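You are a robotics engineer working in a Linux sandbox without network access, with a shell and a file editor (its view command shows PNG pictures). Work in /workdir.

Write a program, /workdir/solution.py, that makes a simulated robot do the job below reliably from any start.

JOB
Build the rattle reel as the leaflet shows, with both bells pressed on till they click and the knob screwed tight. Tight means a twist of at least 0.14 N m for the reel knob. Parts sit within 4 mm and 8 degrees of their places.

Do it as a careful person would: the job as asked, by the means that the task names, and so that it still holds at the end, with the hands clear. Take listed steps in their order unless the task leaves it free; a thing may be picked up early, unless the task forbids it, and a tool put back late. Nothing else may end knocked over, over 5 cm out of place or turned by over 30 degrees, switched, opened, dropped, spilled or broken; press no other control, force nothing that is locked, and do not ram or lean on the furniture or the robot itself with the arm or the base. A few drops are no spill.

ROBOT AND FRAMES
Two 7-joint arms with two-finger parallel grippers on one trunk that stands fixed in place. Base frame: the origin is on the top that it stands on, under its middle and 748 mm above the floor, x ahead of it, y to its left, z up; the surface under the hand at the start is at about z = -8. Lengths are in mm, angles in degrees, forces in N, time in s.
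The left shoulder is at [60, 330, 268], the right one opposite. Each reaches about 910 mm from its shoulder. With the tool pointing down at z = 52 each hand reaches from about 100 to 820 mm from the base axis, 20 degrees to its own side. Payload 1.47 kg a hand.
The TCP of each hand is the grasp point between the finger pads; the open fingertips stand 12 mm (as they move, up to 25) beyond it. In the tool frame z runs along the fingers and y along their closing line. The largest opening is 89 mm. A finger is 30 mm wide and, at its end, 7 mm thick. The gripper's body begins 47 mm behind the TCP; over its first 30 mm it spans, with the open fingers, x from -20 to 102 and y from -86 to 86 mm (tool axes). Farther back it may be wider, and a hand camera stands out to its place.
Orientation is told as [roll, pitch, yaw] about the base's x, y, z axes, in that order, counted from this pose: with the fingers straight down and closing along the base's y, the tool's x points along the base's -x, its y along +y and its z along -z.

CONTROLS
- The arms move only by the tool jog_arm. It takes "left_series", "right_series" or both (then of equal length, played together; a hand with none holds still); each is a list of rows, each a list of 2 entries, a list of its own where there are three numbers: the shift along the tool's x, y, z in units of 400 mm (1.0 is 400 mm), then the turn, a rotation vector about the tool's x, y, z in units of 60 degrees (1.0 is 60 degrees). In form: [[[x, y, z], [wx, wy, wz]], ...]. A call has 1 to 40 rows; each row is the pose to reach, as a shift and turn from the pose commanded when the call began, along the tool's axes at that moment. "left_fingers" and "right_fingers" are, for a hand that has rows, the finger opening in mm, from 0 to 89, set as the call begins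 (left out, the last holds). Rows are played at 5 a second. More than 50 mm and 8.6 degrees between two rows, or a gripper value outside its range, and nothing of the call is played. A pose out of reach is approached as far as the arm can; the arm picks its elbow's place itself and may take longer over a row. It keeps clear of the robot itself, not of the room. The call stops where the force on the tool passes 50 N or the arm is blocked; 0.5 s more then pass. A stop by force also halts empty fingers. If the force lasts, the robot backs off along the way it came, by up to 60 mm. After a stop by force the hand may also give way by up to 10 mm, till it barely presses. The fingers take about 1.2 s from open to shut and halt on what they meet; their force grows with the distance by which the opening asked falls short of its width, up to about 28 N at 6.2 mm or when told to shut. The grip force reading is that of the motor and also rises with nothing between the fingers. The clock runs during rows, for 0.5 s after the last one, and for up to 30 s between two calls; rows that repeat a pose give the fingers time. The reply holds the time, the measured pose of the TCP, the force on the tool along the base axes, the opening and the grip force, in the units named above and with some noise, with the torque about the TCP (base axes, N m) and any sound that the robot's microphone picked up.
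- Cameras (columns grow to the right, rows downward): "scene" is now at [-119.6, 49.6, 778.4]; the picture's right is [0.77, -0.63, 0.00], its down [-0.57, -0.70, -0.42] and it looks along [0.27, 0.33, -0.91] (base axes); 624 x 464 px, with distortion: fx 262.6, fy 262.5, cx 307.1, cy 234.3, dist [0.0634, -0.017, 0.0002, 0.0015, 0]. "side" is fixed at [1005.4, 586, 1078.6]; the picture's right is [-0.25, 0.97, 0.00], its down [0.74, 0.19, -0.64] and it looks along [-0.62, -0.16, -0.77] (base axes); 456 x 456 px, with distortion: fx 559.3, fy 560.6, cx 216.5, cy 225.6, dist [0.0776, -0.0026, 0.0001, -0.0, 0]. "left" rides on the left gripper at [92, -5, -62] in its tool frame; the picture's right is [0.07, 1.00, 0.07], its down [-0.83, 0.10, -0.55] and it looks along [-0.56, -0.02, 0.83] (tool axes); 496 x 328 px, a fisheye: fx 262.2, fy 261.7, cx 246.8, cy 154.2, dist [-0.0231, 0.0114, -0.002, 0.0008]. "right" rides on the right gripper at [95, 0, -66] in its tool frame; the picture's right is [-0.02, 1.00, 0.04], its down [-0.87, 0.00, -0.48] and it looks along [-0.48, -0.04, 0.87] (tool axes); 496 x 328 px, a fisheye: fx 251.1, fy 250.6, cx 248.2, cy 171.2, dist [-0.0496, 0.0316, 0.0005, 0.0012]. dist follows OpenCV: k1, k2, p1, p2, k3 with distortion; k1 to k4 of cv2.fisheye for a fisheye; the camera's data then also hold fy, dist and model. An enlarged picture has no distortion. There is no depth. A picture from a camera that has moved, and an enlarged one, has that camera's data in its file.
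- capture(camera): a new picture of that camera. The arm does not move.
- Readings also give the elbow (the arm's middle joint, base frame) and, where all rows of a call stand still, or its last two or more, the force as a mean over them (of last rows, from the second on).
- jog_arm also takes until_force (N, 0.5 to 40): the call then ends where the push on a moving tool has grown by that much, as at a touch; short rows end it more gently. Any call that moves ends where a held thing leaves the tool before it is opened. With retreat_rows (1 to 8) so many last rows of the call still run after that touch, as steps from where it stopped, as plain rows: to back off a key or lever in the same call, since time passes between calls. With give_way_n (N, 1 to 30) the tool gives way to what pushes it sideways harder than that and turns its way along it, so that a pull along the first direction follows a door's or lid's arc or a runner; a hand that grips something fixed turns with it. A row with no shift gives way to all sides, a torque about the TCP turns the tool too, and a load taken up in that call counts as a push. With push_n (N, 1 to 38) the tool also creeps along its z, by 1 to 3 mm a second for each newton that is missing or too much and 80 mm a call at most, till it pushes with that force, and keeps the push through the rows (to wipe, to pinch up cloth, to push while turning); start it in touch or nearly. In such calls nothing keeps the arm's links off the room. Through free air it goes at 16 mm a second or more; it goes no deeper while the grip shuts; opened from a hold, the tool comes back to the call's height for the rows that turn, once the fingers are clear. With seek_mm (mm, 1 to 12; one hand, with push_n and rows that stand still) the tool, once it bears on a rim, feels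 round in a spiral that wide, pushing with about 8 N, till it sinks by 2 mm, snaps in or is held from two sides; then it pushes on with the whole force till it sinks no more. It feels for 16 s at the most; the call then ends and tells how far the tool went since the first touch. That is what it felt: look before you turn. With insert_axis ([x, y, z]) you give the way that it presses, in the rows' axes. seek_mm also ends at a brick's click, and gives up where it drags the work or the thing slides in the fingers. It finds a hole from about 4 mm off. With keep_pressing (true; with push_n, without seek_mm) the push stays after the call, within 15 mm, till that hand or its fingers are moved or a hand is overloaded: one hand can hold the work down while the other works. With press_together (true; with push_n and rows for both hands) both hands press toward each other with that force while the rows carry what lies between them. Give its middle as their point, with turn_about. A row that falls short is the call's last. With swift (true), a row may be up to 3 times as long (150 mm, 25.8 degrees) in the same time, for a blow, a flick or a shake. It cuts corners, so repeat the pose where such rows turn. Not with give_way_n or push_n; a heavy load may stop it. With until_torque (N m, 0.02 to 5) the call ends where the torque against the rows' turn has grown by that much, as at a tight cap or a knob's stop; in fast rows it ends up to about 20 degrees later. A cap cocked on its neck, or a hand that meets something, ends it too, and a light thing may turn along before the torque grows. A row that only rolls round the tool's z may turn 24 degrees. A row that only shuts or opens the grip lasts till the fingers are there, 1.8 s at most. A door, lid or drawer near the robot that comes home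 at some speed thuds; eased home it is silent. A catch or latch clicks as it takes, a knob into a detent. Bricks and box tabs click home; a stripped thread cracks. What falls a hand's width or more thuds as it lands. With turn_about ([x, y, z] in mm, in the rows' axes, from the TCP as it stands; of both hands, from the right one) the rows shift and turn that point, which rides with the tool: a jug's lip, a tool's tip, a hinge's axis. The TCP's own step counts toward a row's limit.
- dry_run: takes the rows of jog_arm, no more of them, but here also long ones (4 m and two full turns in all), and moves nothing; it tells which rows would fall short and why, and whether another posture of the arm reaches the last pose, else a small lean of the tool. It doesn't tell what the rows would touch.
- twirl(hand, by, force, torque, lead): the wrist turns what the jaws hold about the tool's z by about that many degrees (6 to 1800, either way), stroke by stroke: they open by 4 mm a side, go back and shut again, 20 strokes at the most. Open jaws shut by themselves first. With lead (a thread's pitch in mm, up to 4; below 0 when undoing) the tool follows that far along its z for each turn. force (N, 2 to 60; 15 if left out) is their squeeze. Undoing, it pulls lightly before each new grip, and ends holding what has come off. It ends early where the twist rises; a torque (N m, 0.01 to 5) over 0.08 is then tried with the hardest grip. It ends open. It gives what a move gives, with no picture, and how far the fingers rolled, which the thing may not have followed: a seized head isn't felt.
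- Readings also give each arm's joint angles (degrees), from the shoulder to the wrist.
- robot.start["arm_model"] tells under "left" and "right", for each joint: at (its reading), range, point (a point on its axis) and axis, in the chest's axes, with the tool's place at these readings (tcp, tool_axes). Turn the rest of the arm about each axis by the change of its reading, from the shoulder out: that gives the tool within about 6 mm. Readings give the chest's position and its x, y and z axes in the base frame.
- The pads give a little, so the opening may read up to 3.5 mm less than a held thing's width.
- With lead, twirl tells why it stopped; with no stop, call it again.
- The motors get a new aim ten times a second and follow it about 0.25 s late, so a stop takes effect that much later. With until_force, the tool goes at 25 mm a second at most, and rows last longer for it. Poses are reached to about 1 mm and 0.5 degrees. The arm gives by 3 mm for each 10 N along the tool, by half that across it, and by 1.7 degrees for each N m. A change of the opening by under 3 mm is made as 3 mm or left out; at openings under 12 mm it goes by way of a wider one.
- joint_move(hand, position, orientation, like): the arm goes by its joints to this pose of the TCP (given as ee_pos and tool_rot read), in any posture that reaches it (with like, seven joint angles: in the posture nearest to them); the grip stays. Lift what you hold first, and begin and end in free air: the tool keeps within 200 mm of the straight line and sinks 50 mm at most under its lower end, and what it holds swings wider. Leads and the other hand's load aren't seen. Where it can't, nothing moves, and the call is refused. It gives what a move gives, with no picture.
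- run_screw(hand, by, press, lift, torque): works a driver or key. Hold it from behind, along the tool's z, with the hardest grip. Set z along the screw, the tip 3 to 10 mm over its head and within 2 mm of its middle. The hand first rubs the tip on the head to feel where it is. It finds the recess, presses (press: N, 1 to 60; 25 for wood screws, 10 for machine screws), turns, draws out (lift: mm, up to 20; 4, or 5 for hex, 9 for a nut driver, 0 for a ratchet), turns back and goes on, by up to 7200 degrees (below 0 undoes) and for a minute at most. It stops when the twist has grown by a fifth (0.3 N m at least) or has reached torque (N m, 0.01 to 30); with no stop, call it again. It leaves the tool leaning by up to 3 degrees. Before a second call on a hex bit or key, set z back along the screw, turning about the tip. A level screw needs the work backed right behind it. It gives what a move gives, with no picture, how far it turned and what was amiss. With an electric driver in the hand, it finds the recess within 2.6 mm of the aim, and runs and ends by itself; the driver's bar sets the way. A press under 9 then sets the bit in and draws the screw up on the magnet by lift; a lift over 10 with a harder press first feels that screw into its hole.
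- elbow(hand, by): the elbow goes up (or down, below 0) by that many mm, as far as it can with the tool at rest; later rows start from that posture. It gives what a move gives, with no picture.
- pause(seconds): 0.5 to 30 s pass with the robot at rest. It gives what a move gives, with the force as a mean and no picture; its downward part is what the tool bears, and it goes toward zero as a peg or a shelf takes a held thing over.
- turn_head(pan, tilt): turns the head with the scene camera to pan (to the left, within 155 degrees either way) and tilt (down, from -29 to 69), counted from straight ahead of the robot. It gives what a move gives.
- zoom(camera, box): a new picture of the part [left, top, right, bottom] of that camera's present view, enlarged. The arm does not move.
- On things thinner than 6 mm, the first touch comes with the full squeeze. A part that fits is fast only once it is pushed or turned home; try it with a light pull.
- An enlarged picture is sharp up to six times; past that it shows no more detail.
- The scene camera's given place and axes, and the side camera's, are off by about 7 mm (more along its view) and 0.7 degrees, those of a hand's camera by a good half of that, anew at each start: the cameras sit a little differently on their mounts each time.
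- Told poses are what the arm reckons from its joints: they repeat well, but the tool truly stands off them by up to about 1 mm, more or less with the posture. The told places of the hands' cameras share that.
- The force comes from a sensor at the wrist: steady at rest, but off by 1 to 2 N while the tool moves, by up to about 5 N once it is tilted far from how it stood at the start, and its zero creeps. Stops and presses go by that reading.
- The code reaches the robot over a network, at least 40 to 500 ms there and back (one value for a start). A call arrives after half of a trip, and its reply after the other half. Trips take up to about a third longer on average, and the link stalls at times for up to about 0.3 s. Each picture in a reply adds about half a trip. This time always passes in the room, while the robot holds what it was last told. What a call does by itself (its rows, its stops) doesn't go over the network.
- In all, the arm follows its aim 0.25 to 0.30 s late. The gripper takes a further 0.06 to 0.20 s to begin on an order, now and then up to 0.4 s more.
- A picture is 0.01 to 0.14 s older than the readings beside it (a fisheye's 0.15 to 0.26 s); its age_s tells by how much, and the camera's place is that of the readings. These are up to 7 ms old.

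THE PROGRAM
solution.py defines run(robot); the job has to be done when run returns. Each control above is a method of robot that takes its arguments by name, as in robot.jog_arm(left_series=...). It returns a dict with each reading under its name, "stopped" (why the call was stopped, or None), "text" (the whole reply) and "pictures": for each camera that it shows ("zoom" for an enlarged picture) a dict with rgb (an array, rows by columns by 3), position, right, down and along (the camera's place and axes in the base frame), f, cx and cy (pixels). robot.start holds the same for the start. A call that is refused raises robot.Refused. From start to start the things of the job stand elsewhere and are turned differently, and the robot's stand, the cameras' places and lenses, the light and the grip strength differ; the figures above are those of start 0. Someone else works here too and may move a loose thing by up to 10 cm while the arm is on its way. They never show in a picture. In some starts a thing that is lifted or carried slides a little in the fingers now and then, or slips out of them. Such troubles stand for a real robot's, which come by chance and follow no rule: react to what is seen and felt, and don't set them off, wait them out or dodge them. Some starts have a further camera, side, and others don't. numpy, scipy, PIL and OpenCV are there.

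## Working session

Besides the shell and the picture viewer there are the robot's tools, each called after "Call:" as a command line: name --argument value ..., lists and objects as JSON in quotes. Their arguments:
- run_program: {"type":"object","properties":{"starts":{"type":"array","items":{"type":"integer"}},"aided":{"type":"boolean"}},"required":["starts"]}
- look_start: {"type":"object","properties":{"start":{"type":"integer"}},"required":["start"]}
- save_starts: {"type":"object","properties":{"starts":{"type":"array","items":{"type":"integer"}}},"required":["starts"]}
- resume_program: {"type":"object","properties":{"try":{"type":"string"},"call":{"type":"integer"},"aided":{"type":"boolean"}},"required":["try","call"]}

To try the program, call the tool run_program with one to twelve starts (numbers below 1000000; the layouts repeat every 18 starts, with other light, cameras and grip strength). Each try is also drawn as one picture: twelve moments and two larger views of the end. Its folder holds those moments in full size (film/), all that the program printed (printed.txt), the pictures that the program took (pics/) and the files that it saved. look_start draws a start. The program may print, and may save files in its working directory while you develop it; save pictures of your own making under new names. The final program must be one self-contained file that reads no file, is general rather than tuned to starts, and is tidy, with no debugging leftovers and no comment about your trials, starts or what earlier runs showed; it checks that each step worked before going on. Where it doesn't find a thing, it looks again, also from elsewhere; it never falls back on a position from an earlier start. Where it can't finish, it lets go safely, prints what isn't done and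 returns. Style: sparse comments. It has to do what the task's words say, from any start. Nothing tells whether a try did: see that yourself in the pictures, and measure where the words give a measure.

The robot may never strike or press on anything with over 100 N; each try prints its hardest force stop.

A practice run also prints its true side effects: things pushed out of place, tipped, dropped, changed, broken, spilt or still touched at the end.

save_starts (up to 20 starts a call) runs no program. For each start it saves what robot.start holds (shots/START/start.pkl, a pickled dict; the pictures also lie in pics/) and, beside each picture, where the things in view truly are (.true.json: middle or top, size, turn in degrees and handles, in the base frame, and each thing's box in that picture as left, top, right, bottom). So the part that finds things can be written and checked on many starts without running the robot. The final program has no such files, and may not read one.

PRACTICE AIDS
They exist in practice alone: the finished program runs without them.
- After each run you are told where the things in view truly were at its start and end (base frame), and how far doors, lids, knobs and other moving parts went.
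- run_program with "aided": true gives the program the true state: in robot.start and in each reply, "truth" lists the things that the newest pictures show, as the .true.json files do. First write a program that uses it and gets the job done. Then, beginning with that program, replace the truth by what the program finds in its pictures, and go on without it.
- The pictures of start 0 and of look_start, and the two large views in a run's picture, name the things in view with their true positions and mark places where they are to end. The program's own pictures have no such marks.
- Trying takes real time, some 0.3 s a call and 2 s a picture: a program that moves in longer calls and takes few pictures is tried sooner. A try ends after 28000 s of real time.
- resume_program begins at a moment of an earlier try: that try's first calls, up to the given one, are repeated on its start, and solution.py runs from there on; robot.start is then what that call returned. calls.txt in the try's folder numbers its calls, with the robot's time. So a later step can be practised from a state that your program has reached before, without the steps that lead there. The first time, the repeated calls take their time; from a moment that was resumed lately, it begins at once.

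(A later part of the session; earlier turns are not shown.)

```bash
cd /workdir && cat src/80_job.py src/90_run.py
```

```text
# ---------------------------------------------------------------- planning a move

FINGER_HALF, GAPE = 15.3, 9

# Holds on an upright part: the tool's lean, the height on the part's axis of the fingertips' edge, and the
# axis's place along that edge. A leaning tool lets the axle pass the palm.
HOLDS = {SPACER: [(38, 3.6, -12), (0, 2, 0)], PEGGED: [(38, 16, -11), (0, 15, 0)], BELL: [(0, 9, 0)],
         RUNG: [(0, 28, 0)], COVER: [(0, 12, 0)], KNOB: [(0, 7, 0)], PLATE: [(0, 96, 0), (20, 102, -4)]}

# The height at which a part first meets what it goes onto, and how far back and up the hand stays to see that.
ENTRY = {SPACER: 126.3, PEGGED: 126.3, BELL: 48, RUNG: 52, COVER: 126.3, KNOB: 126.3}
STAND_OFF = {PLATE: (30, 0), SPACER: (50, 25), PEGGED: (110, 30), BELL: (0, 15), RUNG: (0, 15), COVER: (70, 90), KNOB: (10, 40)}


class Plan:
    """Which hand takes which part, and how. With `places` the part is to be laid at one of them, else fitted."""

    def __init__(self, cost=np.inf, hand=None, part=None, hold=None, posture=None):
        self.cost, self.hand, self.part, self.hold, self.posture, self.places = cost, hand, part, hold, posture, None


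def cheapest(plans):
    return min(plans, key=lambda plan: plan.cost, default=Plan())


class Planner:
    def __init__(self, sight):
        self.sight, self.room = sight, sight.room

    def tip(self, shape):
        return finger_tip(WIDTH[shape] * self.room.size)

    def raised(self, tool, shape, floor):
        """The tool, lifted if need be so that the fingertips clear the floor or the disc."""
        floor += 0.7 + 10 * (shape in DISCS)
        return tool + Z * max(0, floor - min(tool([x, 0, self.tip(shape)])[2] for x in (-FINGER_HALF, FINGER_HALF)))

    def fit_holds(self, shape):
        """Tool poses in the frame of an upright part."""
        return [Pose(Z * height * self.room.size - R @ [across, 0, self.tip(shape)], R)
                for lean, height, across in HOLDS[shape] for R in (leaning(yaw, lean) for yaw in range(0, 360, 15))]

    def stand_holds(self, part):
        """Holds that lean one way, so that the part turns toward upright as they come to lean the other way."""
        holds, tilt = [], part.pose.tilt
        point = part.pose(Z * self.room.size * (WAIST[part.shape] + (2 if next_tilt(part) else -3)))
        height = point[2] - self.room.foot(part) - 1
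        leans = (tilt - next_tilt(part)) * np.array([0.6, 0.53, 0.68, -0.32, -0.38, -0.45])
        for lean, yaw in itertools.product(leans, range(0, 360, 30) if tilt > 170 else [heading(part.pose.axis)]):
            cos, sin, _ = compass(abs(lean))
            across = min(4, height / sin - FINGER_HALF)
            depth = min(6, (height - (FINGER_HALF + across) * sin) / cos)
            R = leaning(yaw + 180 * (lean > 0), lean)
            holds.append(part.pose.inv @ Pose(point - R @ [np.sign(lean) * across, 0, self.tip(part.shape) - depth], R))
        return holds

    def shunt_holds(self, part, leans, offsets):
        """Holds that will do for shifting the part as it lies, at these offsets from the fingers' middle."""
        point, floor = part.pose(Z * self.room.size * WAIST[part.shape]), self.room.foot(part)
        yaws = heading(part.pose.axis) + np.arange(0, 360, {0: 20, 180: 20, 90: 90, 94: 90}.get(resting_tilt(part), 180))
        return [part.pose.inv @ self.raised(Pose(point - R @ [across, 0, self.tip(part.shape) - 8], R), part.shape, floor)
                for R in (leaning(yaw, lean) for lean in leans for yaw in yaws) for across in offsets]

    def seats(self, shape):
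        """The free places for a part of this shape, each in every way round that fits."""
        size, sight = self.room.size, self.sight
        base = sight.plate.pose
        if shape in (BELL, RUNG, COVER):
            base = sight.fitted(PEGGED)[0].pose @ Pose(-Z * SEAT[PEGGED] * size)
        places = [base @ Pose(np.array([x, y, SEAT[shape]]) * size) for x, y in {BELL: STUDS, RUNG: PEGS}.get(shape, [(0, 0)])]
        if shape is COVER:
            places = [sight.plate.pose @ Pose(Z * SEAT[COVER] * size)]
        return [Pose(place.p, turn(Z * (base.yaw + yaw))) for place in places for yaw in range(0, 360, shape.period or 15)
                if all(norm(place.p - part.pose.p) > 10 for part in sight.fitted(shape))]

    def bare_spots(self, part, count):
        """Roomy places near the part and the middle, between things that are known to stand on the table."""
        room, sight = self.room, self.sight
        bare = cv2.distanceTransform(np.uint8(sight.cells < 0.25), cv2.DIST_L2, 3).clip(0, 99) * CELL
        spots = np.insert(sight.places, 2, room.table + 5, -1)[::3, ::3].reshape(-1, 3)
        gap = np.min([bare[::3, ::3].ravel(), *room.distances(spots, [part])], 0) - max(part.shape.radius, 30)
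        worth = np.minimum(gap, 70) - norm(spots - part.pose.p) / 12 - norm(spots - [330, 0, 0]) / 6
        corners = room.feet + sight.stands + [leaflet([x, 0, 0]) for leaflet in room.leaflets[:1] for x in (-150, 150)]
        worth[(gap < 10) | (Delaunay(np.array(corners)[:, :2]).find_simplex(spots[:, :2]) < 0)], chosen = -np.inf, []
        while len(chosen) < count and worth.max() > -np.inf:
            chosen.append(room.spot(spots[worth.argmax()]))
            worth[norm(spots - chosen[-1]) < 90] = -np.inf
        return [room.spot(room.middle(part))] + chosen

    def pick_track(self, part, hold):
        tool = part.pose @ hold
        return [tool + 75 * Z, tool + 35 * Z, tool]

    def lay_track(self, shape, place, hold):
        from_above = Pose(R=turn(Z * -heading(hold.axis) * (abs(place.axis[2]) < 0.9)))
        tool = self.raised(place @ from_above @ hold, shape, self.room.table)
        return [tool + 75 * Z, tool + 35 * Z, tool]

    def fit_track(self, shape, seat, hold):
        """Where the tool looks from, where it stands over the seat, and where it lets go."""
        tool, top = seat @ hold, self.sight.plate.pose(Z * PLATE.height * self.room.size)
        over = tool + Z * (top[2] - seat.p[2])
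        back, up = STAND_OFF[shape]
        if shape in (SPACER, PEGGED) and hold.axis[2] < -0.95:
            tool += Z * max(0, top[2] - tool.p[2] - 44)
        return [over + (up * Z - back * compass(tool.yaw)), over + 10 * Z, tool]

    def rate_places(self, hand, part, places, holds, track):
        """Costs and first postures, by hold and place."""
        tracks = [track(part.shape, place, hold) for hold in holds for place in places]
        keys = np.array([np.r_[t[0].p, t[-1].p, 50 * t[0].R.ravel()] for t in tracks]).round()
        _, first, again = np.unique(keys + 0.0, axis=0, return_index=True, return_inverse=True)
        cost, q = hand.appraise([tracks[i] for i in first], self.room.width(part.shape, holds[0]) + GAPE, skip=[part])
        fall = [t[-1](hold.inv.p)[2] - place.p[2] for t, (hold, place) in zip(tracks, itertools.product(holds, places))]
        again = again.reshape(len(holds), -1)
        return cost[again] + 0.2 * np.reshape(fall, again.shape), q[again]

    def plan(self, part, holds, places, track, extra=0):
        plans, widths = [], [self.room.width(part.shape, hold) for hold in holds]
        for hand, width in itertools.product(self.sight.rig.hands, set(widths)):
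            alike = [hold for hold, w in zip(holds, widths) if w == width]
            cost, q = hand.appraise([self.pick_track(part, hold) for hold in alike], width + GAPE)
            usable = np.flatnonzero(cost < np.inf)
            if len(usable):
                then, ends = self.rate_places(hand, part, places, [alike[i] for i in usable], track)
                cost[usable] += hand.effort(q[usable]) + (then + extra + hand.effort(ends, q[usable, None])).min(1)
                best = cost.argmin()
                plans.append(Plan(cost[best] + 2 * (width != widths[0]), hand, part, alike[best], q[best]))
        return cheapest(plans)

    def plan_fit(self, part):
        return self.plan(part, self.fit_holds(part.shape), self.seats(part.shape), self.fit_track)

    def awkwardness(self, shapes):
        """The cost of the hardest free seat for these shapes."""
        worst = 0
        for shape in shapes:
            seats = self.seats(shape)
            cost = [self.rate_places(hand, Part(shape, Pose()), seats, self.fit_holds(shape), self.fit_track)[0]
                    for hand in self.sight.rig.hands]
            worst = max(worst, np.min(cost, (0, 1)).reshape(-1, 360 // (shape.period or 15)).min(1).max())
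        return worst

    def better_stand(self, shapes, now):
        """A small shift of the plate over bare table that makes these seats easier, if there is one."""
        room, sight = self.room, self.sight
        stands, options = sight.plate.pose, [(now - 2, None)]
        board = stands((grid(1, 0.2) + Z / 2) * PLATE.board * room.size)
        for shift in 38 * compass(np.arange(0, 360, 30)):
            if all(gap.min() > 10 for gap in room.distances(board + shift, sight.fitted())):
                sight.move_plate(stands + shift)
                options.append((self.awkwardness(shapes), shift))
        sight.move_plate(stands)
        return min(options, key=lambda option: option[0])[1]

    def plan_stand(self, part):
        spot, tilt = self.room.spot(self.room.middle(part)), next_tilt(part)
        places = part.shape.rests(tilt, spot, self.room.size) if tilt else every_way(Pose(spot))
        return self.plan(part, self.stand_holds(part), places, self.lay_track)

    def plan_move(self, part, holds, tilt):
        """Lays the part at this tilt where the next move comes easy."""
        lies, places, outlook = part.pose, [], []
        for spot in self.bare_spots(part, 4):
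            for part.pose in part.shape.rests(tilt, spot, self.room.size)[::3] if tilt else [Pose(spot)]:
                ways = [part.pose] if tilt % 180 else every_way(part.pose)
                places += ways
                outlook += [(self.plan_stand(part).cost + 6) if tilt else self.plan_fit(part).cost] * len(ways)
        part.pose = lies
        plan = self.plan(part, holds, places, self.lay_track, np.add(outlook, 4))
        plan.places = dict(zip(places, outlook))
        return plan


def next_tilt(part):
    """A part on its head goes onto its side before it is stood up."""
    return min(TILTS[part.shape], key=lambda tilt: abs(tilt - 90)) * (part.pose.tilt > 115)


def every_way(pose):
    return [pose @ Pose(R=turn(Z * yaw)) for yaw in range(0, 360, 20)]


# ---------------------------------------------------------------- the job

EASY = 11
PITCH, TIGHT = 1.25, 0.22


class Job:
    def __init__(self, robot):
        self.rig = Rig(robot)
        self.room, self.sight = self.rig.room, Sight(self.rig)
        self.planner = Planner(self.sight)
        self.clear, self.made_room = {hand: 400 for hand in self.rig.hands}, False

    def rise(self, hand):
        """Goes straight up to where the hand last was clear of things."""
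        if hand in self.clear:
            hand.shift(Z * max(0, self.clear.pop(hand) - hand.aim.p[2]), 30)

    def pick(self, plan):
        hand, part = plan.hand, plan.part
        planned = part.pose @ plan.hold
        hand.travel(plan.posture)
        hand.shunned.append(plan.posture)
        hand.fingers(self.room.width(part.shape, plan.hold) + GAPE)
        self.sight.inspect(hand, part)
        if part.pose.tilt < 45:
            turns = [part.pose @ Pose(R=turn(Z * yaw)) for yaw in range(0, 360, part.shape.period or 1)]
            part.pose = min(turns, key=lambda pose: abs(wrap((pose @ plan.hold).yaw - planned.yaw)))
        high, _, tool = self.planner.pick_track(part, plan.hold)
        if norm(rotvec(tool.R @ planned.R.T)) > 12 or hand.appraise([[tool]], hand.opening)[0][0] == np.inf:
            raise Trouble(f'the {part.shape.name} lies otherwise than it seemed')
        self.clear[hand] = high.p[2]
        if not hand.lower(tool):
            raise Trouble(f'the hand stopped short of the {part.shape.name}')
        hand.fingers(0)
        hand.load, hand.grip, hand.shown = part, hand.pose.inv @ part.pose, None
        hand.grip += -Y * hand.grip(Z * WAIST[part.shape])[1]
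        hand.check_load()
        hand.shunned.pop()
        self.sight.watch_load(hand)
        self.rise(hand)

    def carry(self, hand, places, track, extra=0):
        """Takes the load toward the handiest place; returns which."""
        (cost,), (q,) = self.planner.rate_places(hand, hand.load, places, [hand.grip.inv], track)
        best = hand.visit(cost + hand.effort(q) + np.minimum(extra, 50), q)
        if best is None:
            raise NoWay(f'the {hand.load.shape.name} cannot be brought there')
        self.clear[hand] = hand.pose.p[2]
        return best

    def release(self, hand, part, place):
        hand.load, part.pose, part.astray = None, place, False
        hand.fingers(self.room.width(part.shape, hand.grip.inv) + GAPE - 1)

    def lay(self, hand, places):
        part = hand.load
        place = list(places)[self.carry(hand, list(places), self.planner.lay_track, list(places.values()))]
        self.sight.watch_load(hand)
        tool = self.planner.lay_track(part.shape, place, hand.grip.inv)[-1]
        if hand.lower(tool + 6 * Z, 3):
            hand.line(tool + -1.5 * Z, 1.5, until_force=4)
        self.release(hand, part, place)
        self.rise(hand)

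    def fit(self, hand):
        part, shape, sight, planner = hand.load, hand.load.shape, self.sight, self.planner
        self.carry(hand, planner.seats(shape), planner.fit_track)
        clicks = self.rig.clicks
        for _ in range(3):
            if shape is KNOB:
                self.unwind(hand)
            sight.watch_load(hand)
            sight.watch_reel(hand)
            held = hand.pose @ hand.grip
            seat = min(planner.seats(shape), key=lambda s: norm((s.p - held.p)[:2]) + abs(wrap(s.yaw - held.yaw)))
            entry = seat + Z * (ENTRY[shape] - SEAT[shape]) * self.room.size
            look, over, tool = planner.fit_track(shape, seat, hand.grip.inv)
            hand.line(over)
            with contextlib.suppress(Slipped):
                hand.lower(entry @ hand.grip.inv + 3 * Z, 0.35)
                if not (self.start_thread(hand) if shape is KNOB else self.slide(hand, tool)):
                    self.withdraw(hand, over, look)
                    continue
            self.release(hand, part, entry if shape is KNOB else seat)
            part.fitted, part.merit = True, 0.9
            part.fast |= shape is BELL and self.rig.clicks > clicks or shape is COVER and abs(self.askew()) < 3
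            self.withdraw(hand, over, look)
            hand.shunned.clear()
            return sight.check_seat(part, hand)
        raise Trouble(f'the {shape.name} does not go on')

    def withdraw(self, hand, over, look):
        hand.shift(Z * (over.p[2] - hand.aim.p[2]), 14)
        hand.line(Pose(look.p, hand.aim.R) if norm(rotvec(look.R @ hand.aim.R.T)) > 100 else look)

    def slide(self, hand, tool):
        """Lowers the load to its seat, feeling for the hole where it catches; tells whether it got there."""
        def left():
            return hand.pose.p[2] - tool.p[2]

        for depth, step, short in ((8, 2, -1), (200, 6, 14), (16, 2, -1)):
            by = min(depth, left() - short)
            if by > 1.5 and left() > 2.5 and not hand.shift(-Z * by, step, until_force=6) and left() > 3:
                stuck = left()
                hand.jog([hand.aim] * 2, push_n=8, seek_mm=3, insert_axis=(-Z @ hand.aim.R).tolist())
                if left() > stuck - 2:
                    break
        return left() < 3.5

    def reach_over(self, part, opening):
        """Brings an empty hand over a fitted part; returns the hand and its track."""
        planner, sight = self.planner, self.sight
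        seat = Pose(part.pose.p, turn(Z * part.pose.yaw))
        tracks = [planner.fit_track(part.shape, seat, hold) for hold in planner.fit_holds(part.shape)]
        hand, which = self.rig.send(lambda h: h.appraise(tracks, opening, [part]))
        if not hand.calibrated:
            sight.calibrate(hand, sight.level(sight.plate.pose))
            return self.reach_over(part, opening)
        self.clear[hand] = hand.pose.p[2]
        sight.watch_reel(hand)
        look, over, tool = (pose + (part.pose.p - seat.p) for pose in tracks[which])
        hand.line(over, fingers=opening)
        return hand, look, over, tool

    def make_room(self, shape):
        """Where the seats are hard to get at, lifts the plate a little by its axle and sets it down aside."""
        sight, now = self.sight, self.planner.awkwardness([shape])
        if now < (np.inf if self.made_room else EASY / 2):
            return False
        shift = self.planner.better_stand(self.missing() if sight.fitted(PEGGED) else [shape], now)
        if shift is None:
            return False
        self.made_room = True
        hand, look, over, tool = self.reach_over(sight.plate, WIDTH[PLATE] + 2 * GAPE)
        if hand.lower(tool):
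            hand.fingers(0)
            for by in (5 * Z, shift, -5 * Z):
                hand.shift(by, 4)
            sight.move_plate(sight.plate.pose + shift)
            hand.fingers(WIDTH[PLATE] + 2 * GAPE)
        self.withdraw(hand, over, look + shift)
        sight.watch_reel(hand)
        return True

    def fasten(self, part):
        """Presses a bell home, turns the cover square, or screws the knob tight."""
        hand, look, over, tool = self.reach_over(part, 0 if part.shape is BELL else WIDTH[part.shape] + GAPE)
        part.fast = {BELL: self.press, COVER: self.true_up, KNOB: self.screw}[part.shape](hand, part, tool)
        part.merit = 0.9
        self.withdraw(hand, over, look)
        self.sight.check_seat(part, hand)
        if not part.fast:
            raise Trouble(f'the {part.shape.name} is not home yet')

    def press(self, hand, bell, tool):
        """Presses with the shut fingertips; tells whether it clicked, or has stayed mute under three full presses."""
        top, clicks = Pose(bell.pose(Z * (BELL.height * self.room.size + finger_tip(0))), tool.R), self.rig.clicks
        if hand.lower(top + 8 * Z):
            hand.shift(-11 * Z, 2, until_force=4)
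        for _ in range(45):
            if self.rig.clicks > clicks or hand.push > 42 or norm(hand.pose.p - top.p + 2 * Z) > 7:
                break
            straight = norm(hand.force[:2]) < 2 + hand.push / 15  # a sideways load jams the bell on its stud
            hand.shift(hand.bear(46 if straight else hand.push, hand.pose.p + hand.force / 4))
        bell.mute = 0 if self.rig.clicks > clicks else bell.mute + (hand.push > 38)
        hand.relax()
        return self.rig.clicks > clicks or bell.mute == 3

    def askew(self):
        return wrap(self.sight.fitted(PEGGED)[0].pose.yaw - self.sight.plate.pose.yaw, 180)

    def true_up(self, hand, cover, tool):
        """Turns the reel by its cover so that it stands on the plate as in the leaflet."""
        if not hand.lower(tool):
            return False
        hand.fingers(0)
        arrived = hand.line(hand.aim.turned(turn(-Z * self.askew()), cover.pose.p))
        for part in self.sight.fitted(PEGGED, BELL, RUNG, COVER):
            part.pose = part.pose.turned(turn(Z * (hand.pose.yaw - tool.yaw)), cover.pose.p)
        hand.fingers(WIDTH[COVER] + GAPE)
        return arrived

    def roll(self, hand, degrees, step, shift=0, **options):
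        """Turns the tool clockwise about the knob's axis, following its thread."""
        axis, rows = (hand.aim @ hand.grip).p, int(abs(degrees) / step) + 1
        sink = Z * PITCH * max(0, degrees) / 360
        return hand.jog([hand.aim.turned(turn(-Z * degrees * k / rows), axis) + (shift * min(1, k / min(rows, 3)) - sink * k / rows)
                         for k in [*range(1, rows + 1), rows]], **options)

    def unwind(self, hand):
        self.roll(hand, -hand.roll_room(-1), 20)

    def follow(self, hand, push):
        """The shift that gives way sideways while it bears on the knob, so that the plate stays put."""
        return hand.bear(push, hand.pose.p + hand.force / 8)

    def stroke(self, hand, push):
        """Turns the knob as far as the wrist goes; tells whether it ran free."""
        for _ in range(2):
            hand.shift(self.follow(hand, push))
        room = hand.roll_room(1)
        return all(self.roll(hand, room / 4, 9, self.follow(hand, push), until_torque=0.12) for _ in range(4))

    def start_thread(self, hand):
        """Sets the knob on the axle and turns it; a light pull tells whether the thread has caught."""
        if hand.shift(-9 * Z, 1.5, until_force=4) and hand.push < 2:
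            return False
        if not self.stroke(hand, 5):
            self.unwind(hand)
            return False
        for _ in range(4):
            hand.shift(self.follow(hand, -3))
            if hand.push < -1.5:
                return True
        return False

    def screw(self, hand, knob, tool):
        """Turns the knob stroke by stroke; tells whether it came tight."""
        hand.grip = tool.inv @ knob.pose
        seat = Pose(self.sight.plate.pose(Z * SEAT[KNOB] * self.room.size))
        tool += Z * (seat.p[2] - knob.pose.p[2])
        for _ in range(14 if hand.lower(tool) else 0):
            self.unwind(hand)
            hand.shift(Z * (tool.p[2] - hand.pose.p[2]))
            hand.tare()
            hand.fingers(0)
            gripped = abs(hand.opening + 0.8 - WIDTH[KNOB] * self.room.size) < 3
            tight = gripped and not self.stroke(hand, 8) and self.tighten(hand)
            hand.relax()
            hand.fingers(WIDTH[KNOB] + GAPE)
            knob.pose = seat + Z * (not tight) * max(0, knob.pose.p[2] - seat.p[2] - 0.8 * PITCH)
            if tight or not gripped:
                return tight
        return False

    def tighten(self, hand):
        for _ in range(3):
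            hand.shift(self.follow(hand, 9))
        for _ in range(14):
            self.roll(hand, 3, 2, self.follow(hand, 9))
            if hand.twist > TIGHT:
                return True
        return False

    def choose(self, shape):
        """The next move for a part of this shape, or None if it had to look first."""
        sight, planner = self.sight, self.planner
        parts = sight.need(shape)
        upright = [p for p in parts if p.pose.tilt < 45]
        for part in upright:
            if part.merit == 1 and any(norm(seat.p - part.pose.p) < 4 for seat in planner.seats(shape)):
                part.fitted = True
                return None
        plan = cheapest(planner.plan_fit(p) for p in upright if p.merit == 1 or p.merit > 0.62 and shape is not BELL)
        if plan.cost > EASY:
            for part in parts:
                if part.merit < 1:
                    return sight.confirm(part)
            stands = [planner.plan_move(p, planner.stand_holds(p), next_tilt(p)) for p in parts if p not in upright]
            plan = cheapest([plan] + stands)
        for bar, *ways in ((2 if plan.places else 1, (0, 28, -25), [0]), (4, (0, 25, -22, 48, -42), (-9, 9))):
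            if plan.cost > bar * EASY:
                shunts = [planner.plan_move(p, planner.shunt_holds(p, *ways), resting_tilt(p)) for p in parts]
                plan = cheapest([plan] + shunts)
        if plan.cost == np.inf:
            parts[0].astray = True
            raise Stuck(f'no hand gets at the {shape.name}')
        return plan

    def advance(self, shape):
        """One look or one move toward fitting the next part of this shape."""
        sight = self.sight
        if not sight.fitted(PLATE) or sight.plate.merit < 1:
            sight.secure_plate()
        elif astray := [part for part in self.room.parts if part.astray]:
            sight.seek(astray[0])
        elif sight.unexplored(sight.plate.pose.p, 200):
            sight.scout(sight.plate.pose.p)
        elif unchecked := [part for part in sight.fitted() if part.merit < 1]:
            sight.check_seat(unchecked[0])
        elif slack := [part for part in sight.fitted() if not part.fast]:
            self.fasten(slack[0])
        elif not self.make_room(shape) and (plan := self.choose(shape)):
            if sight.unexplored(plan.part.pose.p, 180 if plan.places else 110):
                sight.scout(plan.part.pose.p)
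            elif not plan.hand.calibrated:
                sight.calibrate(plan.hand, sight.level(sight.plate.pose))
            else:
                self.pick(plan)
                self.lay(plan.hand, plan.places) if plan.places else self.fit(plan.hand)

    def free_hands(self):
        """Gets both hands clear of things and puts down what they hold."""
        for hand in self.rig.hands:
            if hand.shut and not hand.load:
                hand.fingers(min(89, hand.opening + 10))
            self.rise(hand)
            if part := hand.load:
                spots = self.planner.bare_spots(part, 4)
                with contextlib.suppress(NoWay):
                    self.lay(hand, {place: i for i, spot in enumerate(spots) for place in every_way(Pose(spot))} | {part.pose: 9})
            if part := hand.load:
                self.clear[hand] = hand.aim.p[2]
                hand.shift(Z * (self.room.table - hand.aim.p[2]), 8, until_force=4)
                self.release(hand, part, hand.pose @ hand.grip)
                self.rise(hand)

    def missing(self):
        return [shape for shape in SEAT if sum(p.fast and p.merit == 1 for p in self.sight.fitted(shape)) < KIT[shape]]

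    def build(self):
        setbacks = 0
        for step in range(120):
            if not self.missing() or setbacks > 24:
                break
            try:
                self.free_hands()
                self.advance(self.missing()[0]) if step else self.sight.survey()
            except (Trouble, LookupError, ValueError) as trouble:
                print(f'Setback: {trouble}')
                setbacks += 4 if isinstance(trouble, Stuck) else 1

    def finish(self):
        with contextlib.suppress(Trouble):
            self.free_hands()
        for hand in self.rig.hands:
            with contextlib.suppress(Trouble):
                hand.park()
        undone = [shape.name for shape in self.missing()] + ['the click of a bell' for p in self.sight.fitted() if p.mute]
        print('Not done: ' + ', '.join(undone) if undone else 'The reel is built: both bells clicked and the knob is tight.')


def run(robot):
    job = Job(robot)
    try:
        job.build()
    finally:
        job.finish()
```

```bash
cd /workdir && cat src/45_room.py src/50_arm.py src/60_hand.py
```

```text
# ---------------------------------------------------------------- what stands about

class Part:
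    def __init__(self, shape, pose, merit=1.0):
        self.shape, self.pose, self.merit = shape, pose, merit
        self.fitted, self.astray, self.fast, self.mute = False, False, shape not in (BELL, COVER, KNOB), 0


class Room:
    """The table's height and the kit's size are first guesses until the plate has been measured."""

    def __init__(self, pan):
        self.table, self.size, self.pan = -5.0, 0.98, pan
        self.parts, self.leaflets, self.feet, self.clutter = [], [], [], None

    def width(self, shape, hold):
        return (WIDTH[shape] if abs(hold.R[2, 1]) < 0.7 else shape.height) * self.size

    def spot(self, point):
        return np.r_[point[:2], self.table]

    def floors(self, point, spare=0):
        """The heights of the table and of what stands on it under the point."""
        heights = [self.table]
        for part in self.parts:
            x, y, _ = abs(part.pose.inv(point)) / self.size
            beyond = max(x - PLATE.board[0], y - PLATE.board[1]) if part.shape is PLATE else np.hypot(x, y) - PEGGED.radius
            if part.fitted and part.shape in DECK and beyond < spare:
                heights.append(part.pose.p[2] + DECK[part.shape] * self.size)
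        return [z for i, z in enumerate(heights) if all(abs(z - other) > 3 for other in heights[:i])]

    def foot(self, part):
        return part.pose(part.shape.hull() * self.size)[:, 2].min()

    def middle(self, part):
        return part.pose(part.shape.middle * self.size)

    def mast_distance(self, P):
        P = P @ turn(Z * self.pan)
        foot = box_distance(np.stack([norm(P[..., :2]), P[..., 2]], -1), (0, 0), (56, 75))
        bracket = box_distance(P, (-19, 0, 90), (93, 27, 18))
        return np.minimum(np.minimum(foot, bracket), line_distance(P, 100 * Z, 760 * Z - 130 * X) - 28)

    def distances(self, P, skip=()):
        """From the points to each thing on the table in turn."""
        yield self.mast_distance(P)
        yield np.min([box_distance(P, foot, (76, 70, 16)) for foot in self.feet], 0)
        for leaflet in self.leaflets:
            Q = leaflet.inv(P)
            yield np.maximum(box_distance(Q, (0, 102, 0), (222, 104, 280)), Q @ [0, -0.87, 0.5] - 6)
        for part in self.parts:
            if part not in skip:
                gap = norm(P - part.pose.p) - np.hypot(part.shape.radius, part.shape.height)
                near = gap < 60
                gap[near] = part.shape.distance(part.pose.inv(P[near]) / self.size) * self.size
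                yield gap
        if self.clutter:
            gap = P[..., 2] - self.table - CLUTTER_HEIGHT
            near = gap < 60
            gap[near] = np.maximum(gap[near], self.clutter.query(P[near][:, :2])[0] - 3)
            yield gap


CLUTTER_HEIGHT = 70


# ---------------------------------------------------------------- the arms

# Balls that fill the upright right arm (the left is its mirror image): link, place from the shoulder, radius.
ARM_BALLS = np.array(
    [(0, 0, 0, -235, 50), (0, 0, 0, -180, 50), (0, 0, 0, -120, 50), (1, 0, 0, -60, 52), (1, 0, -5, 0, 56),
     (2, 0, 90, 0, 54), (2, 0, 92, 60, 50), (2, 0, 80, 112, 52), (2, 0, 20, 115, 54), (2, 0, 0, 170, 48),
     (3, 18, 0, 235, 50), (3, 52, 5, 293, 54), (4, 52, -70, 293, 48), (4, 20, -72, 335, 46),
     (4, -20, -50, 370, 48), (4, -25, 0, 385, 48), (4, -25, 0, 435, 45), (5, -25, 0, 485, 44), (5, -25, 10, 535, 46),
     (5, -25, 50, 585, 40), (5, -25, 55, 635, 42), (6, -25, -5, 635, 48), (6, -65, 0, 640, 44),
     (6, -101, 0, 630, 46), (6, -101, 0, 680, 44), (7, -101, 0, 720, 46)], float)


def gripper_balls(opening):
    """Balls (x, y, z, radius) that fill the gripper and its camera, in the tool's frame."""
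    tip, y = finger_tip(opening), opening / 2
    knuckle = np.array([0, 55 + 0.28 * opening, -40 - 0.28 * opening, 9])
    half = [(x, y + 3.5, tip - d, 3.5) for x in np.linspace(-12.5, 12.5, 5) for d in (3.5, 10, 18, 27, 36)]
    half += [(x, y + 9, tip - d, 4.5) for x in (-5, 5) for d in (14, 23, 32)]
    half += [(x, *(a * np.array([y + 11, tip - 46]) + (1 - a) * np.array([26, -50])), 9) for x in (-8, 8) for a in (1, 0.5)]
    half += [a * knuckle + (1 - a) * np.array([0, y + 16, tip - 50, 9]) for a in (0.33, 0.66, 1)]
    half += [(x, side, -55, 8) for x in (-17, 0, 17) for side in (5, 15, 30, 45)]
    half += [(0, 27, -75, 28), (0, 22, -105, 32), (0, 12, -135, 38), (0, 0, -75, 28)]
    half += [(x, 11, z, 8) for x in (-51, -38) for z in (-88, -102, -116)]
    half += [(90, 4, -83, 17), (68, 0, -101, 9), (50, 0, -113, 9)]
    half = np.array(half, float)
    return np.vstack([half, half * [1, -1, 1, 1]])


class Kinematics:
    def __init__(self, model, chest):
        self.axes, self.points = unit(np.array(model['axis']) @ chest.R.T), chest(model['point'])
        self.low, self.high = np.array(model['range']).T
        R, t = (a[0] for a in self.links(-np.array([model['at']])))
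        self.tool = Pose(t[7], R[7]) @ chest @ Pose(model['tcp'], turn(rotvec(np.array(model['tool_axes']).T)))
        self.axes = np.einsum('jab,jb->ja', R[:7], self.axes)
        self.points = np.einsum('jab,jb->ja', R[:7], self.points) + t[:7]
        self.shoulder = self.points[0]

    def links(self, q):
        """For each row of joint angles, how each link has moved from the upright arm."""
        R, t = np.tile(np.eye(3), (len(q), 8, 1, 1)), np.zeros((len(q), 8, 3))
        for j, (axis, point) in enumerate(zip(self.axes, self.points)):
            K, a = np.cross(np.eye(3), axis), np.radians(q[:, j])[:, None, None]
            R[:, j + 1] = R[:, j] @ (np.eye(3) + np.sin(a) * K + (1 - np.cos(a)) * (K @ K))
            t[:, j + 1] = t[:, j] + (R[:, j] - R[:, j + 1]) @ point
        return R, t

    def pose(self, q):
        R, t = self.links(np.array([q], float))
        return Pose(t[0, 7], R[0, 7]) @ self.tool

    def balls(self, q, tool_balls):
        R, t = self.links(q)
        link = np.r_[ARM_BALLS[:, 0], [7] * len(tool_balls)].astype(int)
        upright = np.vstack([ARM_BALLS[:, 1:4] * [1, self.axes[0, 2], 1] + self.shoulder, self.tool(tool_balls[:, :3])])
        return np.einsum('nkab,kb->nka', R[:, link], upright) + t[:, link], np.r_[ARM_BALLS[:, 4], tool_balls[:, 3]]

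    def facing(self, bearing, lean=-15, bend=125):
        """The plain elbow-up posture toward a bearing, tool down."""
        return np.array([bearing * self.axes[0, 2], lean, 0, bend, 0, 180 - lean - bend, 0])

    def margin(self, q):
        return np.minimum(q - self.low, self.high - q)

    def solve(self, poses, seeds):
        """Joint angles near each seed for its pose, and whether they reach it."""
        p, aim = np.array([a.p for a in poses]), np.array([a.R for a in poses])
        q = np.array(seeds, float)
        low, high = self.low + 4, self.high - 4
        for step in range(28):
            R, t = self.links(q)
            tcp = R[:, 7] @ self.tool.p + t[:, 7]
            have = R[:, 7] @ self.tool.R
            M = have.transpose(0, 2, 1) @ aim
            roll = np.degrees(np.arctan2(M[:, 1, 0] - M[:, 0, 1], M[:, 0, 0] + M[:, 1, 1]))
            error = np.hstack([(p - tcp) / 300, np.cross(have[:, :, 2], aim[:, :, 2])])
            if step == 27 or abs(error).max() < 3e-4:
                break
            axes = np.einsum('njab,jb->nja', R[:, :6], self.axes[:6])
            points = np.einsum('njab,jb->nja', R[:, :6], self.points[:6]) + t[:, :6]
            z = have[:, None, :, 2]
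            J = np.concatenate([np.cross(axes, tcp[:, None] - points) / 300, axes - (axes * z).sum(2, keepdims=True) * z], 2)
            for _ in range(2):
                dq = np.degrees(np.linalg.solve(J @ J.transpose(0, 2, 1) + 2e-3 * np.eye(6), J @ error[..., None]))[..., 0]
                J = J * ~((q[:, :6] <= low[:6]) & (dq < 0) | (q[:, :6] >= high[:6]) & (dq > 0))[..., None]
            q[:, :6] = np.clip(q[:, :6] + dq / np.maximum(1, abs(dq).max(1, keepdims=True) / 25), low[:6], high[:6])
        q[:, 6] = wrap(q[:, 6] + roll * (self.axes[6] @ self.tool.axis))
        return q, (norm(error) < 4e-3) & (M[:, 2, 2] > 0) & (self.margin(q)[:, 6] > 4)


# ---------------------------------------------------------------- moving a hand

# Departures from the plain posture: the elbow swung aside.
ELBOWS = np.array([[0, 0, 0, 0, 0, 0, 0], [40, 0, -45, 0, 0, 0, 0], [-40, 0, 45, 0, 0, 0, 0]])
PARKED = np.array([-140.0, 12, 55, 55, -8, 130, 0])
PACE = np.array([1, 1, 1, 1, 1.5, 1.5, 3])


class Trouble(Exception):
    """A step didn't work out."""


class NoWay(Trouble):
    """The arm can't get there."""


class Stuck(Trouble):
    """All known ways have been tried."""


class Slipped(Trouble):
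    """The fingers don't hold the part."""


def camera_pose(picture):
    return Pose(picture['position'], turn(rotvec(np.array([picture[k] for k in ('right', 'down', 'along')]).T)))


class Rig:
    """The robot and its newest readings."""

    def __init__(self, robot):
        self.robot, self.state, self.clicks = robot, dict(robot.start), 0
        self.room = Room(self.state['head pan, tilt'][0])
        self.hands = left, right = Hand(self, 'left'), Hand(self, 'right')
        left.other, right.other = right, left
        self.room.feet = [hand.arm.shoulder * [1, 1, 0] for hand in self.hands]

    def call(self, name, **arguments):
        try:
            reply = getattr(self.robot, name)(**arguments)
        except self.robot.Refused as refusal:
            raise Trouble(f'{name} was refused: {refusal}') from refusal
        self.state.update(reply)
        self.clicks += any(sound in str(reply.get('heard')) for sound in ('snap', 'click'))
        return reply

    def send(self, options):
        """Takes the handier arm to the best of its options (costs and postures); returns the hand and which it was."""
        offers = [(cost + hand.effort(q), q, hand) for hand in self.hands for cost, q in [options(hand)]]
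        for cost, q, hand in sorted(offers, key=lambda offer: offer[0].min()):
            if (which := hand.visit(cost, q)) is not None:
                return hand, which
        raise NoWay('neither hand gets there')

    def mask(self, view, spare):
        """Covers the arms and the mast in a picture."""
        pole = np.linspace(100 * Z, 480 * Z - 75 * X, 20)
        mast = np.vstack([[0, 0, 25, 56], np.linspace([-95, 0, 90, 32], [58, 0, 90, 32], 8), np.c_[pole, [24] * 20]])
        balls = [(mast[:, :3] @ turn(Z * self.room.pan).T, mast[:, 3])]
        for hand in self.hands:
            (P,), r = hand.arm.balls(hand.joints[None], hand.balls(hand.opening))
            far = norm(P - view.camera.p) > (200 if norm(hand.pose.p - view.camera.p) < 150 else 0)
            balls.append((P[far], r[far]))
            view.cover(hand.arm.shoulder * [1, 1, 0] + (110 + spare) * compass(np.arange(45, 360, 90)))
        for P, r in balls:
            for p, radius in zip(P, r):
                ray = p - view.camera.p
                rim = compass(np.arange(0, 360, 30)) @ swing(Z, ray).T
                view.cover(p + (1.05 * radius + spare * (0.4 + norm(ray) / 2000)) * rim)


class Hand:
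    def __init__(self, rig, side):
        self.rig, self.room, self.side, self.other = rig, rig.room, side, None
        chest = Pose(rig.state['chest position'], np.array(rig.state['chest axes']).T)
        self.arm = Kinematics(rig.state['arm_model'][side], chest)
        self.lens = rig.state['pictures'][side]
        self.camera = self.pose.inv @ camera_pose(self.lens)
        self.mount, self.calibrated = Pose(), False
        self.aim, self.shut = self.pose, False
        self.load, self.grip, self.shown = None, None, None
        self.shunned, self.reluctance = [], 0
        self.tare()

    def read(self, name):
        return np.array(self.rig.state[f'{self.side}_{name}'], float)

    @property
    def pose(self):
        return Pose(self.read('ee_pos'), Rotation.from_euler('xyz', self.read('tool_rot'), degrees=True).as_matrix() @ DOWN)

    @property
    def joints(self):
        return self.read('joint angles')

    @property
    def opening(self):
        return float(self.read('opening'))

    @property
    def parked(self):
        return abs(self.joints - PARKED)[:6].max() < 15

    @property
    def force(self):
        return self.read('wrist_force') - self.idle[0]

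    @property
    def push(self):
        return self.force[2]

    @property
    def twist(self):
        return (self.read('torque') - self.idle[1])[2]

    def tare(self):
        self.idle, self.lag = (self.read('wrist_force'), self.read('torque')), self.aim.p - self.pose.p

    def jog(self, poses, fingers=None, **options):
        """Plays the poses; tells whether it got to the last."""
        rows = [self.aim.inv @ pose for pose in poses]
        options[f'{self.side}_series'] = [[(row.p / 400).tolist(), (rotvec(row.R) / 60).tolist()] for row in rows]
        if fingers is not None:
            options[f'{self.side}_fingers'], self.shut = float(fingers), fingers == 0
        reply = self.rig.call('jog_arm', **options)
        miss = poses[-1].inv @ self.pose
        arrived = not reply['stopped'] and max(norm(miss.p), norm(rotvec(miss.R))) < 3 + norm(self.read('wrist_force'))
        self.aim = poses[-1] if arrived and 'push_n' not in options else self.pose
        self.check_load()
        return arrived

    def check_load(self):
        if self.load and abs(self.opening + 0.8 - self.room.width(self.load.shape, self.grip.inv)) > 3:
            part, self.load = self.load, None
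            part.pose, part.astray = Pose(self.room.spot((self.pose @ self.grip).p)), True
            raise Slipped(f'the {part.shape.name} is not in the fingers')

    def line(self, goal, step=20, **options):
        """Goes straight to the goal, easing in and out; tells whether it got there."""
        shift, spin = goal.p - self.aim.p, rotvec(goal.R @ self.aim.R.T)
        rows = int(min(39, 1 + np.pi / 2 * max(norm(shift) / step, norm(spin) / 8)))
        shares = (1 - np.cos(np.pi * np.r_[1:rows + 1, rows] / rows)) / 2
        return self.jog([Pose(self.aim.p + a * shift, turn(a * spin) @ self.aim.R) for a in shares], **options)

    def shift(self, by, step=20, **options):
        return self.line(self.aim + by, step, **options)

    def settle(self, goal, within=0.35):
        for _ in range(4):
            miss = goal.p - self.pose.p
            if norm(miss * [1, 1, 0.6]) < within:
                break
            if norm(miss) > 6:
                raise Trouble('the arm fell short')
            self.shift(0.85 * miss)

    def bear(self, force, spot):
        """The shift that brings the tool nearer to pushing down with this force, right over the spot."""
        return 0.8 * (spot - self.pose.p) * [1, 1, 0] - Z * np.clip((force - self.push) / 3, -3, 2)

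    def relax(self):
        """Stops pushing, and stays where it is."""
        self.line(Pose(self.pose.p + self.lag, self.aim.R), 3)

    def lower(self, goal, within=0.5):
        """Goes straight down on the goal; tells whether the way was free."""
        self.line(goal + Z * (self.aim.p[2] - goal.p[2]))
        if not self.line(goal + 2 * Z, 7, until_force=5):
            return False
        self.settle(goal, within)
        self.tare()
        return True

    def roll_room(self, way):
        """How far the wrist can roll clockwise (1) or back (-1)."""
        steps, sign = np.arange(0, 360, 10), way * np.sign(self.arm.axes[6] @ self.arm.tool.axis)
        q = self.joints + np.outer(sign * steps, np.eye(7)[6])
        cost = self.crowding(q, gripper_balls(self.opening), [p for p in self.room.parts if p.fitted], passing=True)
        return steps[max(0, np.argmin(np.isfinite(cost) & (sign * q[:, 6] < self.arm.high[6] - 15)) - 1)]

    def fingers(self, opening):
        self.jog([self.aim], opening)

    def balls(self, opening):
        balls = gripper_balls(opening)
        if self.load:
            hull = self.grip(self.load.shape.hull() * self.room.size)
            balls = np.vstack([balls, np.c_[hull, np.full(len(hull), 2.0)]])
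        return balls

    def crowding(self, q, tool_balls, skip=(), passing=False):
        """How near each posture comes to things: 0 is clear of all, inf is touching. In passing it may start too near."""
        P, r = self.arm.balls(q, tool_balls)
        base, wrist = slice(0, 10), np.r_[19:len(ARM_BALLS), len(ARM_BALLS) + np.flatnonzero(tool_balls[:, 3] > 8)]
        own = (norm(P[:, wrist, None] - P[:, None, base]) - r[wrist, None] - r[base]).min((1, 2))
        P, r = P[:, 5:], r[5:]
        other, other_r = self.other.arm.balls(PARKED[None], np.zeros((0, 4)))
        gap, nearest = cKDTree(other[0]).query(P)
        least, ample = np.where(r > 39, 8, r / 8), np.maximum(8 + r, 35 * passing)
        near = [(1 - (d - r - least) / ample).max(1)
                for d in itertools.chain([gap - other_r[nearest] - 10], self.room.distances(P, (*skip, self.load)))]
        above = (P[..., 2] - r - least * (r > 5)).min(1) - self.room.table
        near = np.maximum(np.array(near + [1 - (own - 10) / 40, 1 - 2 * above]), 0)
        return np.where((near > np.maximum(1, passing * near[:, :1] + 0.01)).any(0), np.inf, (near ** 2).sum(0))

    def strain(self, q):
        stops = np.maximum(0, 1 - self.arm.margin(q) / [25, 15, 25, 15, 25, 15, 35]) ** 2
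        straight = np.maximum(0, 1 - abs(q[:, [3, 5]] - [22, 0]) / [20, 25]) ** 2
        return 4 * stops.sum(1) + 4 * straight.sum(1) + 0.3 * ((q[:, [2, 4]] / 60) ** 2).sum(1)

    def appraise(self, tracks, opening, skip=()):
        """For each track (a few tool poses in a row) its cost, and the best posture to begin it in."""
        seeds = np.array([self.arm.facing(heading(t[0](-200 * Z) - self.arm.shoulder)) for t in tracks])
        q, first = (seeds[:, None] + ELBOWS).reshape(-1, 7), None
        cost = np.zeros(len(q))
        for stage in zip(*tracks):
            live = np.flatnonzero(cost < np.inf)
            if len(live):
                new, reached = self.arm.solve([stage[i // len(ELBOWS)] for i in live], q[live])
                reached &= first is None or abs(new - q[live]).max(1) < 60
                q[live], cost[live[~reached]] = new, np.inf
                live = live[reached]
            if len(live):
                here = self.strain(q[live]) + 3 * self.crowding(q[live], gripper_balls(opening), skip)
                cost[live] += here / len(tracks[0]) ** 0.5
            first = q.copy() if first is None else first
        best = np.arange(len(tracks)) * len(ELBOWS) + cost.reshape(len(tracks), -1).argmin(1)
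        return cost[best], first[best]

    def effort(self, q, start=None):
        """The small cost of getting to these postures."""
        way = (abs(q - (self.joints if start is None else start)) / PACE).max(-1)
        spite = sum(4 * ((abs(q - bad) / PACE).max(-1) < 15) for bad in self.shunned)
        return way / 150 + spite + (start is None) * (0.5 * self.parked + (not self.calibrated) * (1 + self.reluctance))

    def leg_cost(self, a, b):
        span = (abs(b - a) / PACE).max()
        near = self.crowding(np.linspace(a, b, int(span / 2) + 3), self.balls(self.opening), passing=True)
        return 1 + span / 50 + 2 * near[1:-1].sum()

    def travel(self, goal):
        """Goes by the joints to a posture, through higher ones where things are in the way."""
        ends = np.array([self.joints, goal])
        if goal is PARKED:
            ends[1, 6] = ends[0, 6]
        else:
            self.other.park()
        if abs(ends[0] - ends[1]).max() < 0.3:
            return
        raised, reached = self.arm.solve([self.arm.pose(q) + h * Z for h in (60, 130, 250) for q in ends], np.tile(ends, (3, 1)))
        plain = np.linspace(*ends, 4) * [1, 0, 0, 0, 0, 0, 1] + self.arm.facing(0, -25, 115)
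        stops = np.vstack([ends, raised[reached], plain])
        cost = 1 + (abs(stops[:, None] - stops) / PACE).max(2) / 50
        known, here, balks = set(), 0, 0
        while here != 1:
            total, before = dijkstra(cost, indices=1, return_predecessors=True)
            if total[here] == np.inf or balks > 3:
                self.shunned.append(goal)
                raise NoWay('no free way for the arm')
            route = [here]
            while route[-1] != 1:
                route.append(before[route[-1]])
            new = {tuple(sorted(leg)) for leg in zip(route, route[1:])} - known
            known |= new
            for i, j in new:
                cost[i, j] = cost[j, i] = self.leg_cost(stops[i], stops[j])
            if not new:
                try:
                    self.joint_move(self.joints, stops[route[1]])
                    here = route[1]
                except Trouble:
                    cost[here, route[1]] = cost[route[1], here] = np.inf
                    balks += 1 + (route[1] == 1)
                self.check_load()

    def joint_move(self, start, q):
        tcp = self.arm.balls(np.linspace(start, q, 20), np.zeros((1, 4)))[0][:, -1]
        if line_distance(tcp, tcp[0], tcp[-1]).max() > 130 or tcp[:, 2].min() < tcp[[0, -1], 2].min() - 30:
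            self.joint_move(start, (start + q) / 2)
            return self.joint_move((start + q) / 2, q)
        pose = self.arm.pose(q)
        self.rig.call('joint_move', hand=self.side, position=pose.p.tolist(), like=q.tolist(),
                      orientation=Rotation.from_matrix(pose.R @ DOWN).as_euler('xyz', degrees=True).tolist())
        self.aim = self.pose
        if norm(self.pose.p - pose.p) > 8:
            raise Trouble('the arm was stopped on its way')

    def visit(self, cost, q):
        """Goes to the cheapest of the postures that it finds a way to; returns which, if any."""
        for _ in range(5):
            if cost[best := cost.argmin()] < np.inf:
                with contextlib.suppress(NoWay):
                    self.travel(q[best])
                    return best
                cost = np.where((abs(q - q[best]) / PACE).max(1) < 12, np.inf, cost)

    def park(self):
        if not self.parked:
            self.travel(PARKED)

    def look(self, point, radius):
        """An enlarged picture of what lies within `radius` of the point, with the fingers masked."""
        tool, lens = self.pose, self.lens
        ray = (tool @ self.mount @ self.camera).inv(point)
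        extent = np.array(lens['rgb'].shape[1::-1])
        half = np.clip(lens['f'] * np.arctan(radius / norm(ray)), 25, extent[1] / 2)
        centre = [lens['cx'], lens['cy']] + lens['f'] * np.radians(angle(ray, Z)) * unit(ray[:2])
        centre = np.clip(centre, half, extent - half)
        box = [int(a) for a in (*(centre - half), *(centre + half))]
        picture = self.rig.call('zoom', camera=self.side, box=box)['pictures']['zoom']
        view = View(picture, tool @ self.mount @ tool.inv @ camera_pose(picture), tool)
        y, tip, spare = self.opening / 2, finger_tip(self.opening), 1 if self.calibrated else 6
        finger = (-spare, spare), (8 + spare, spare), (14 + spare, -10), (30, -60), (-spare, -60)
        for side in (-1, 1):
            view.cover(tool([(x, side * (y + out), tip + z) for x in (-16 - spare, 16 + spare) for out, z in finger]))
        view.cover(tool(list(itertools.product((-30, 30), (-58, 58), (-45, -58)))))
        return view
```

```bash
cd /workdir; ls runs | tail -30; cat runs/028_start129/printed.txt | head -30; grep -n "leant" -r runs/028_start129/*.txt | cut -c1-300 | head
```

```text
021_start89
022_start108
022_start110
022_start111
022_start112
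022_start113
022_start43
022_start44
023_start216
023_start217
023_start218
023_start219
023_start220
023_start221
023_start222
023_start223
024_start217
024_start220
024_start222
025_start217
026_start217
027_start217
028_start117
028_start119
028_start121
028_start123
028_start124
028_start125
028_start126
028_start129
Setback: the bell lies otherwise than it seemed
Setback: the hand stopped short of the bell
Setback: the arm fell short
The reel is built: both bells clicked and the knob is tight.
runs/028_start129/out.txt:36:[291]   #135 jog_arm {'until_force': 5} the right forearm leant on something, up to 23 N [173.5, 277.7, 29.5] F [1.4, 2.2, -2.0] T [0.02, 0.3, 0.35]
runs/028_start129/out.txt:38:[293]   #136 jog_arm {} the right forearm leant on something, up to 23 N [170.2, 273.5, 85.6] F [1.5, 2.1, -2.3] T [0.04, 0.34, 0.35]
runs/028_start129/out.txt:41:[306]   #141 jog_arm {'until_force': 5} the right forearm leant on something, up to 15 N [171.9, 275.7, 25.3] F [1.5, 2.3, -1.9] T [0.0, 0.29, 0.36]
runs/028_start129/out.txt:43:[307]   #142 jog_arm {} the right forearm leant on something, up to 15 N [170.1, 272.6, 93.7] F [1.6, 2.2, -2.2] T [0.03, 0.33, 0.36]
runs/028_start129/out.txt:69:[479]   #226 jog_arm {'until_force': 5} the right forearm leant on something, up to 5 N [170.6, 274.3, 22.0] F [1.2, 2.1, -1.6] T [-0.02, 0.24, 0.32]
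runs/028_start129/out.txt:70:[480]   #227 jog_arm {} the right forearm leant on something, up to 12 N [171.2, 274.8, 22.0] F [1.4, 2.0, -1.5] T [-0.01, 0.24, 0.32]
runs/028_start129/out.txt:71:[482]   #228 jog_arm {} the right forearm leant on something, up to 20 N [172.2, 275.5, 21.2] F [1.3, 2.0, -1.6] T [-0.01, 0.24, 0.31]
runs/028_start129/out.txt:72:[483]   #229 jog_arm {} the right forearm leant on something, up to 21 N [168.9, 273.8, 20.6] F [1.3, 2.1, -1.6] T [-0.02, 0.26, 0.34]
runs/028_start129/out.txt:73:[484]   #230 jog_arm {} the right forearm leant on something, up to 22 N [168.9, 274.3, 20.3] F [1.2, 2.1, -1.6] T [-0.02, 0.25, 0.33]
runs/028_start129/out.txt:74:[485]   #231 jog_arm {'right_fingers': 0.0} the right forearm leant on something, up to 23 N [169.5, 274.9, 20.3] F [1.2, 2.2, -1.9] T [0.0, 0.28, 0.34]
```

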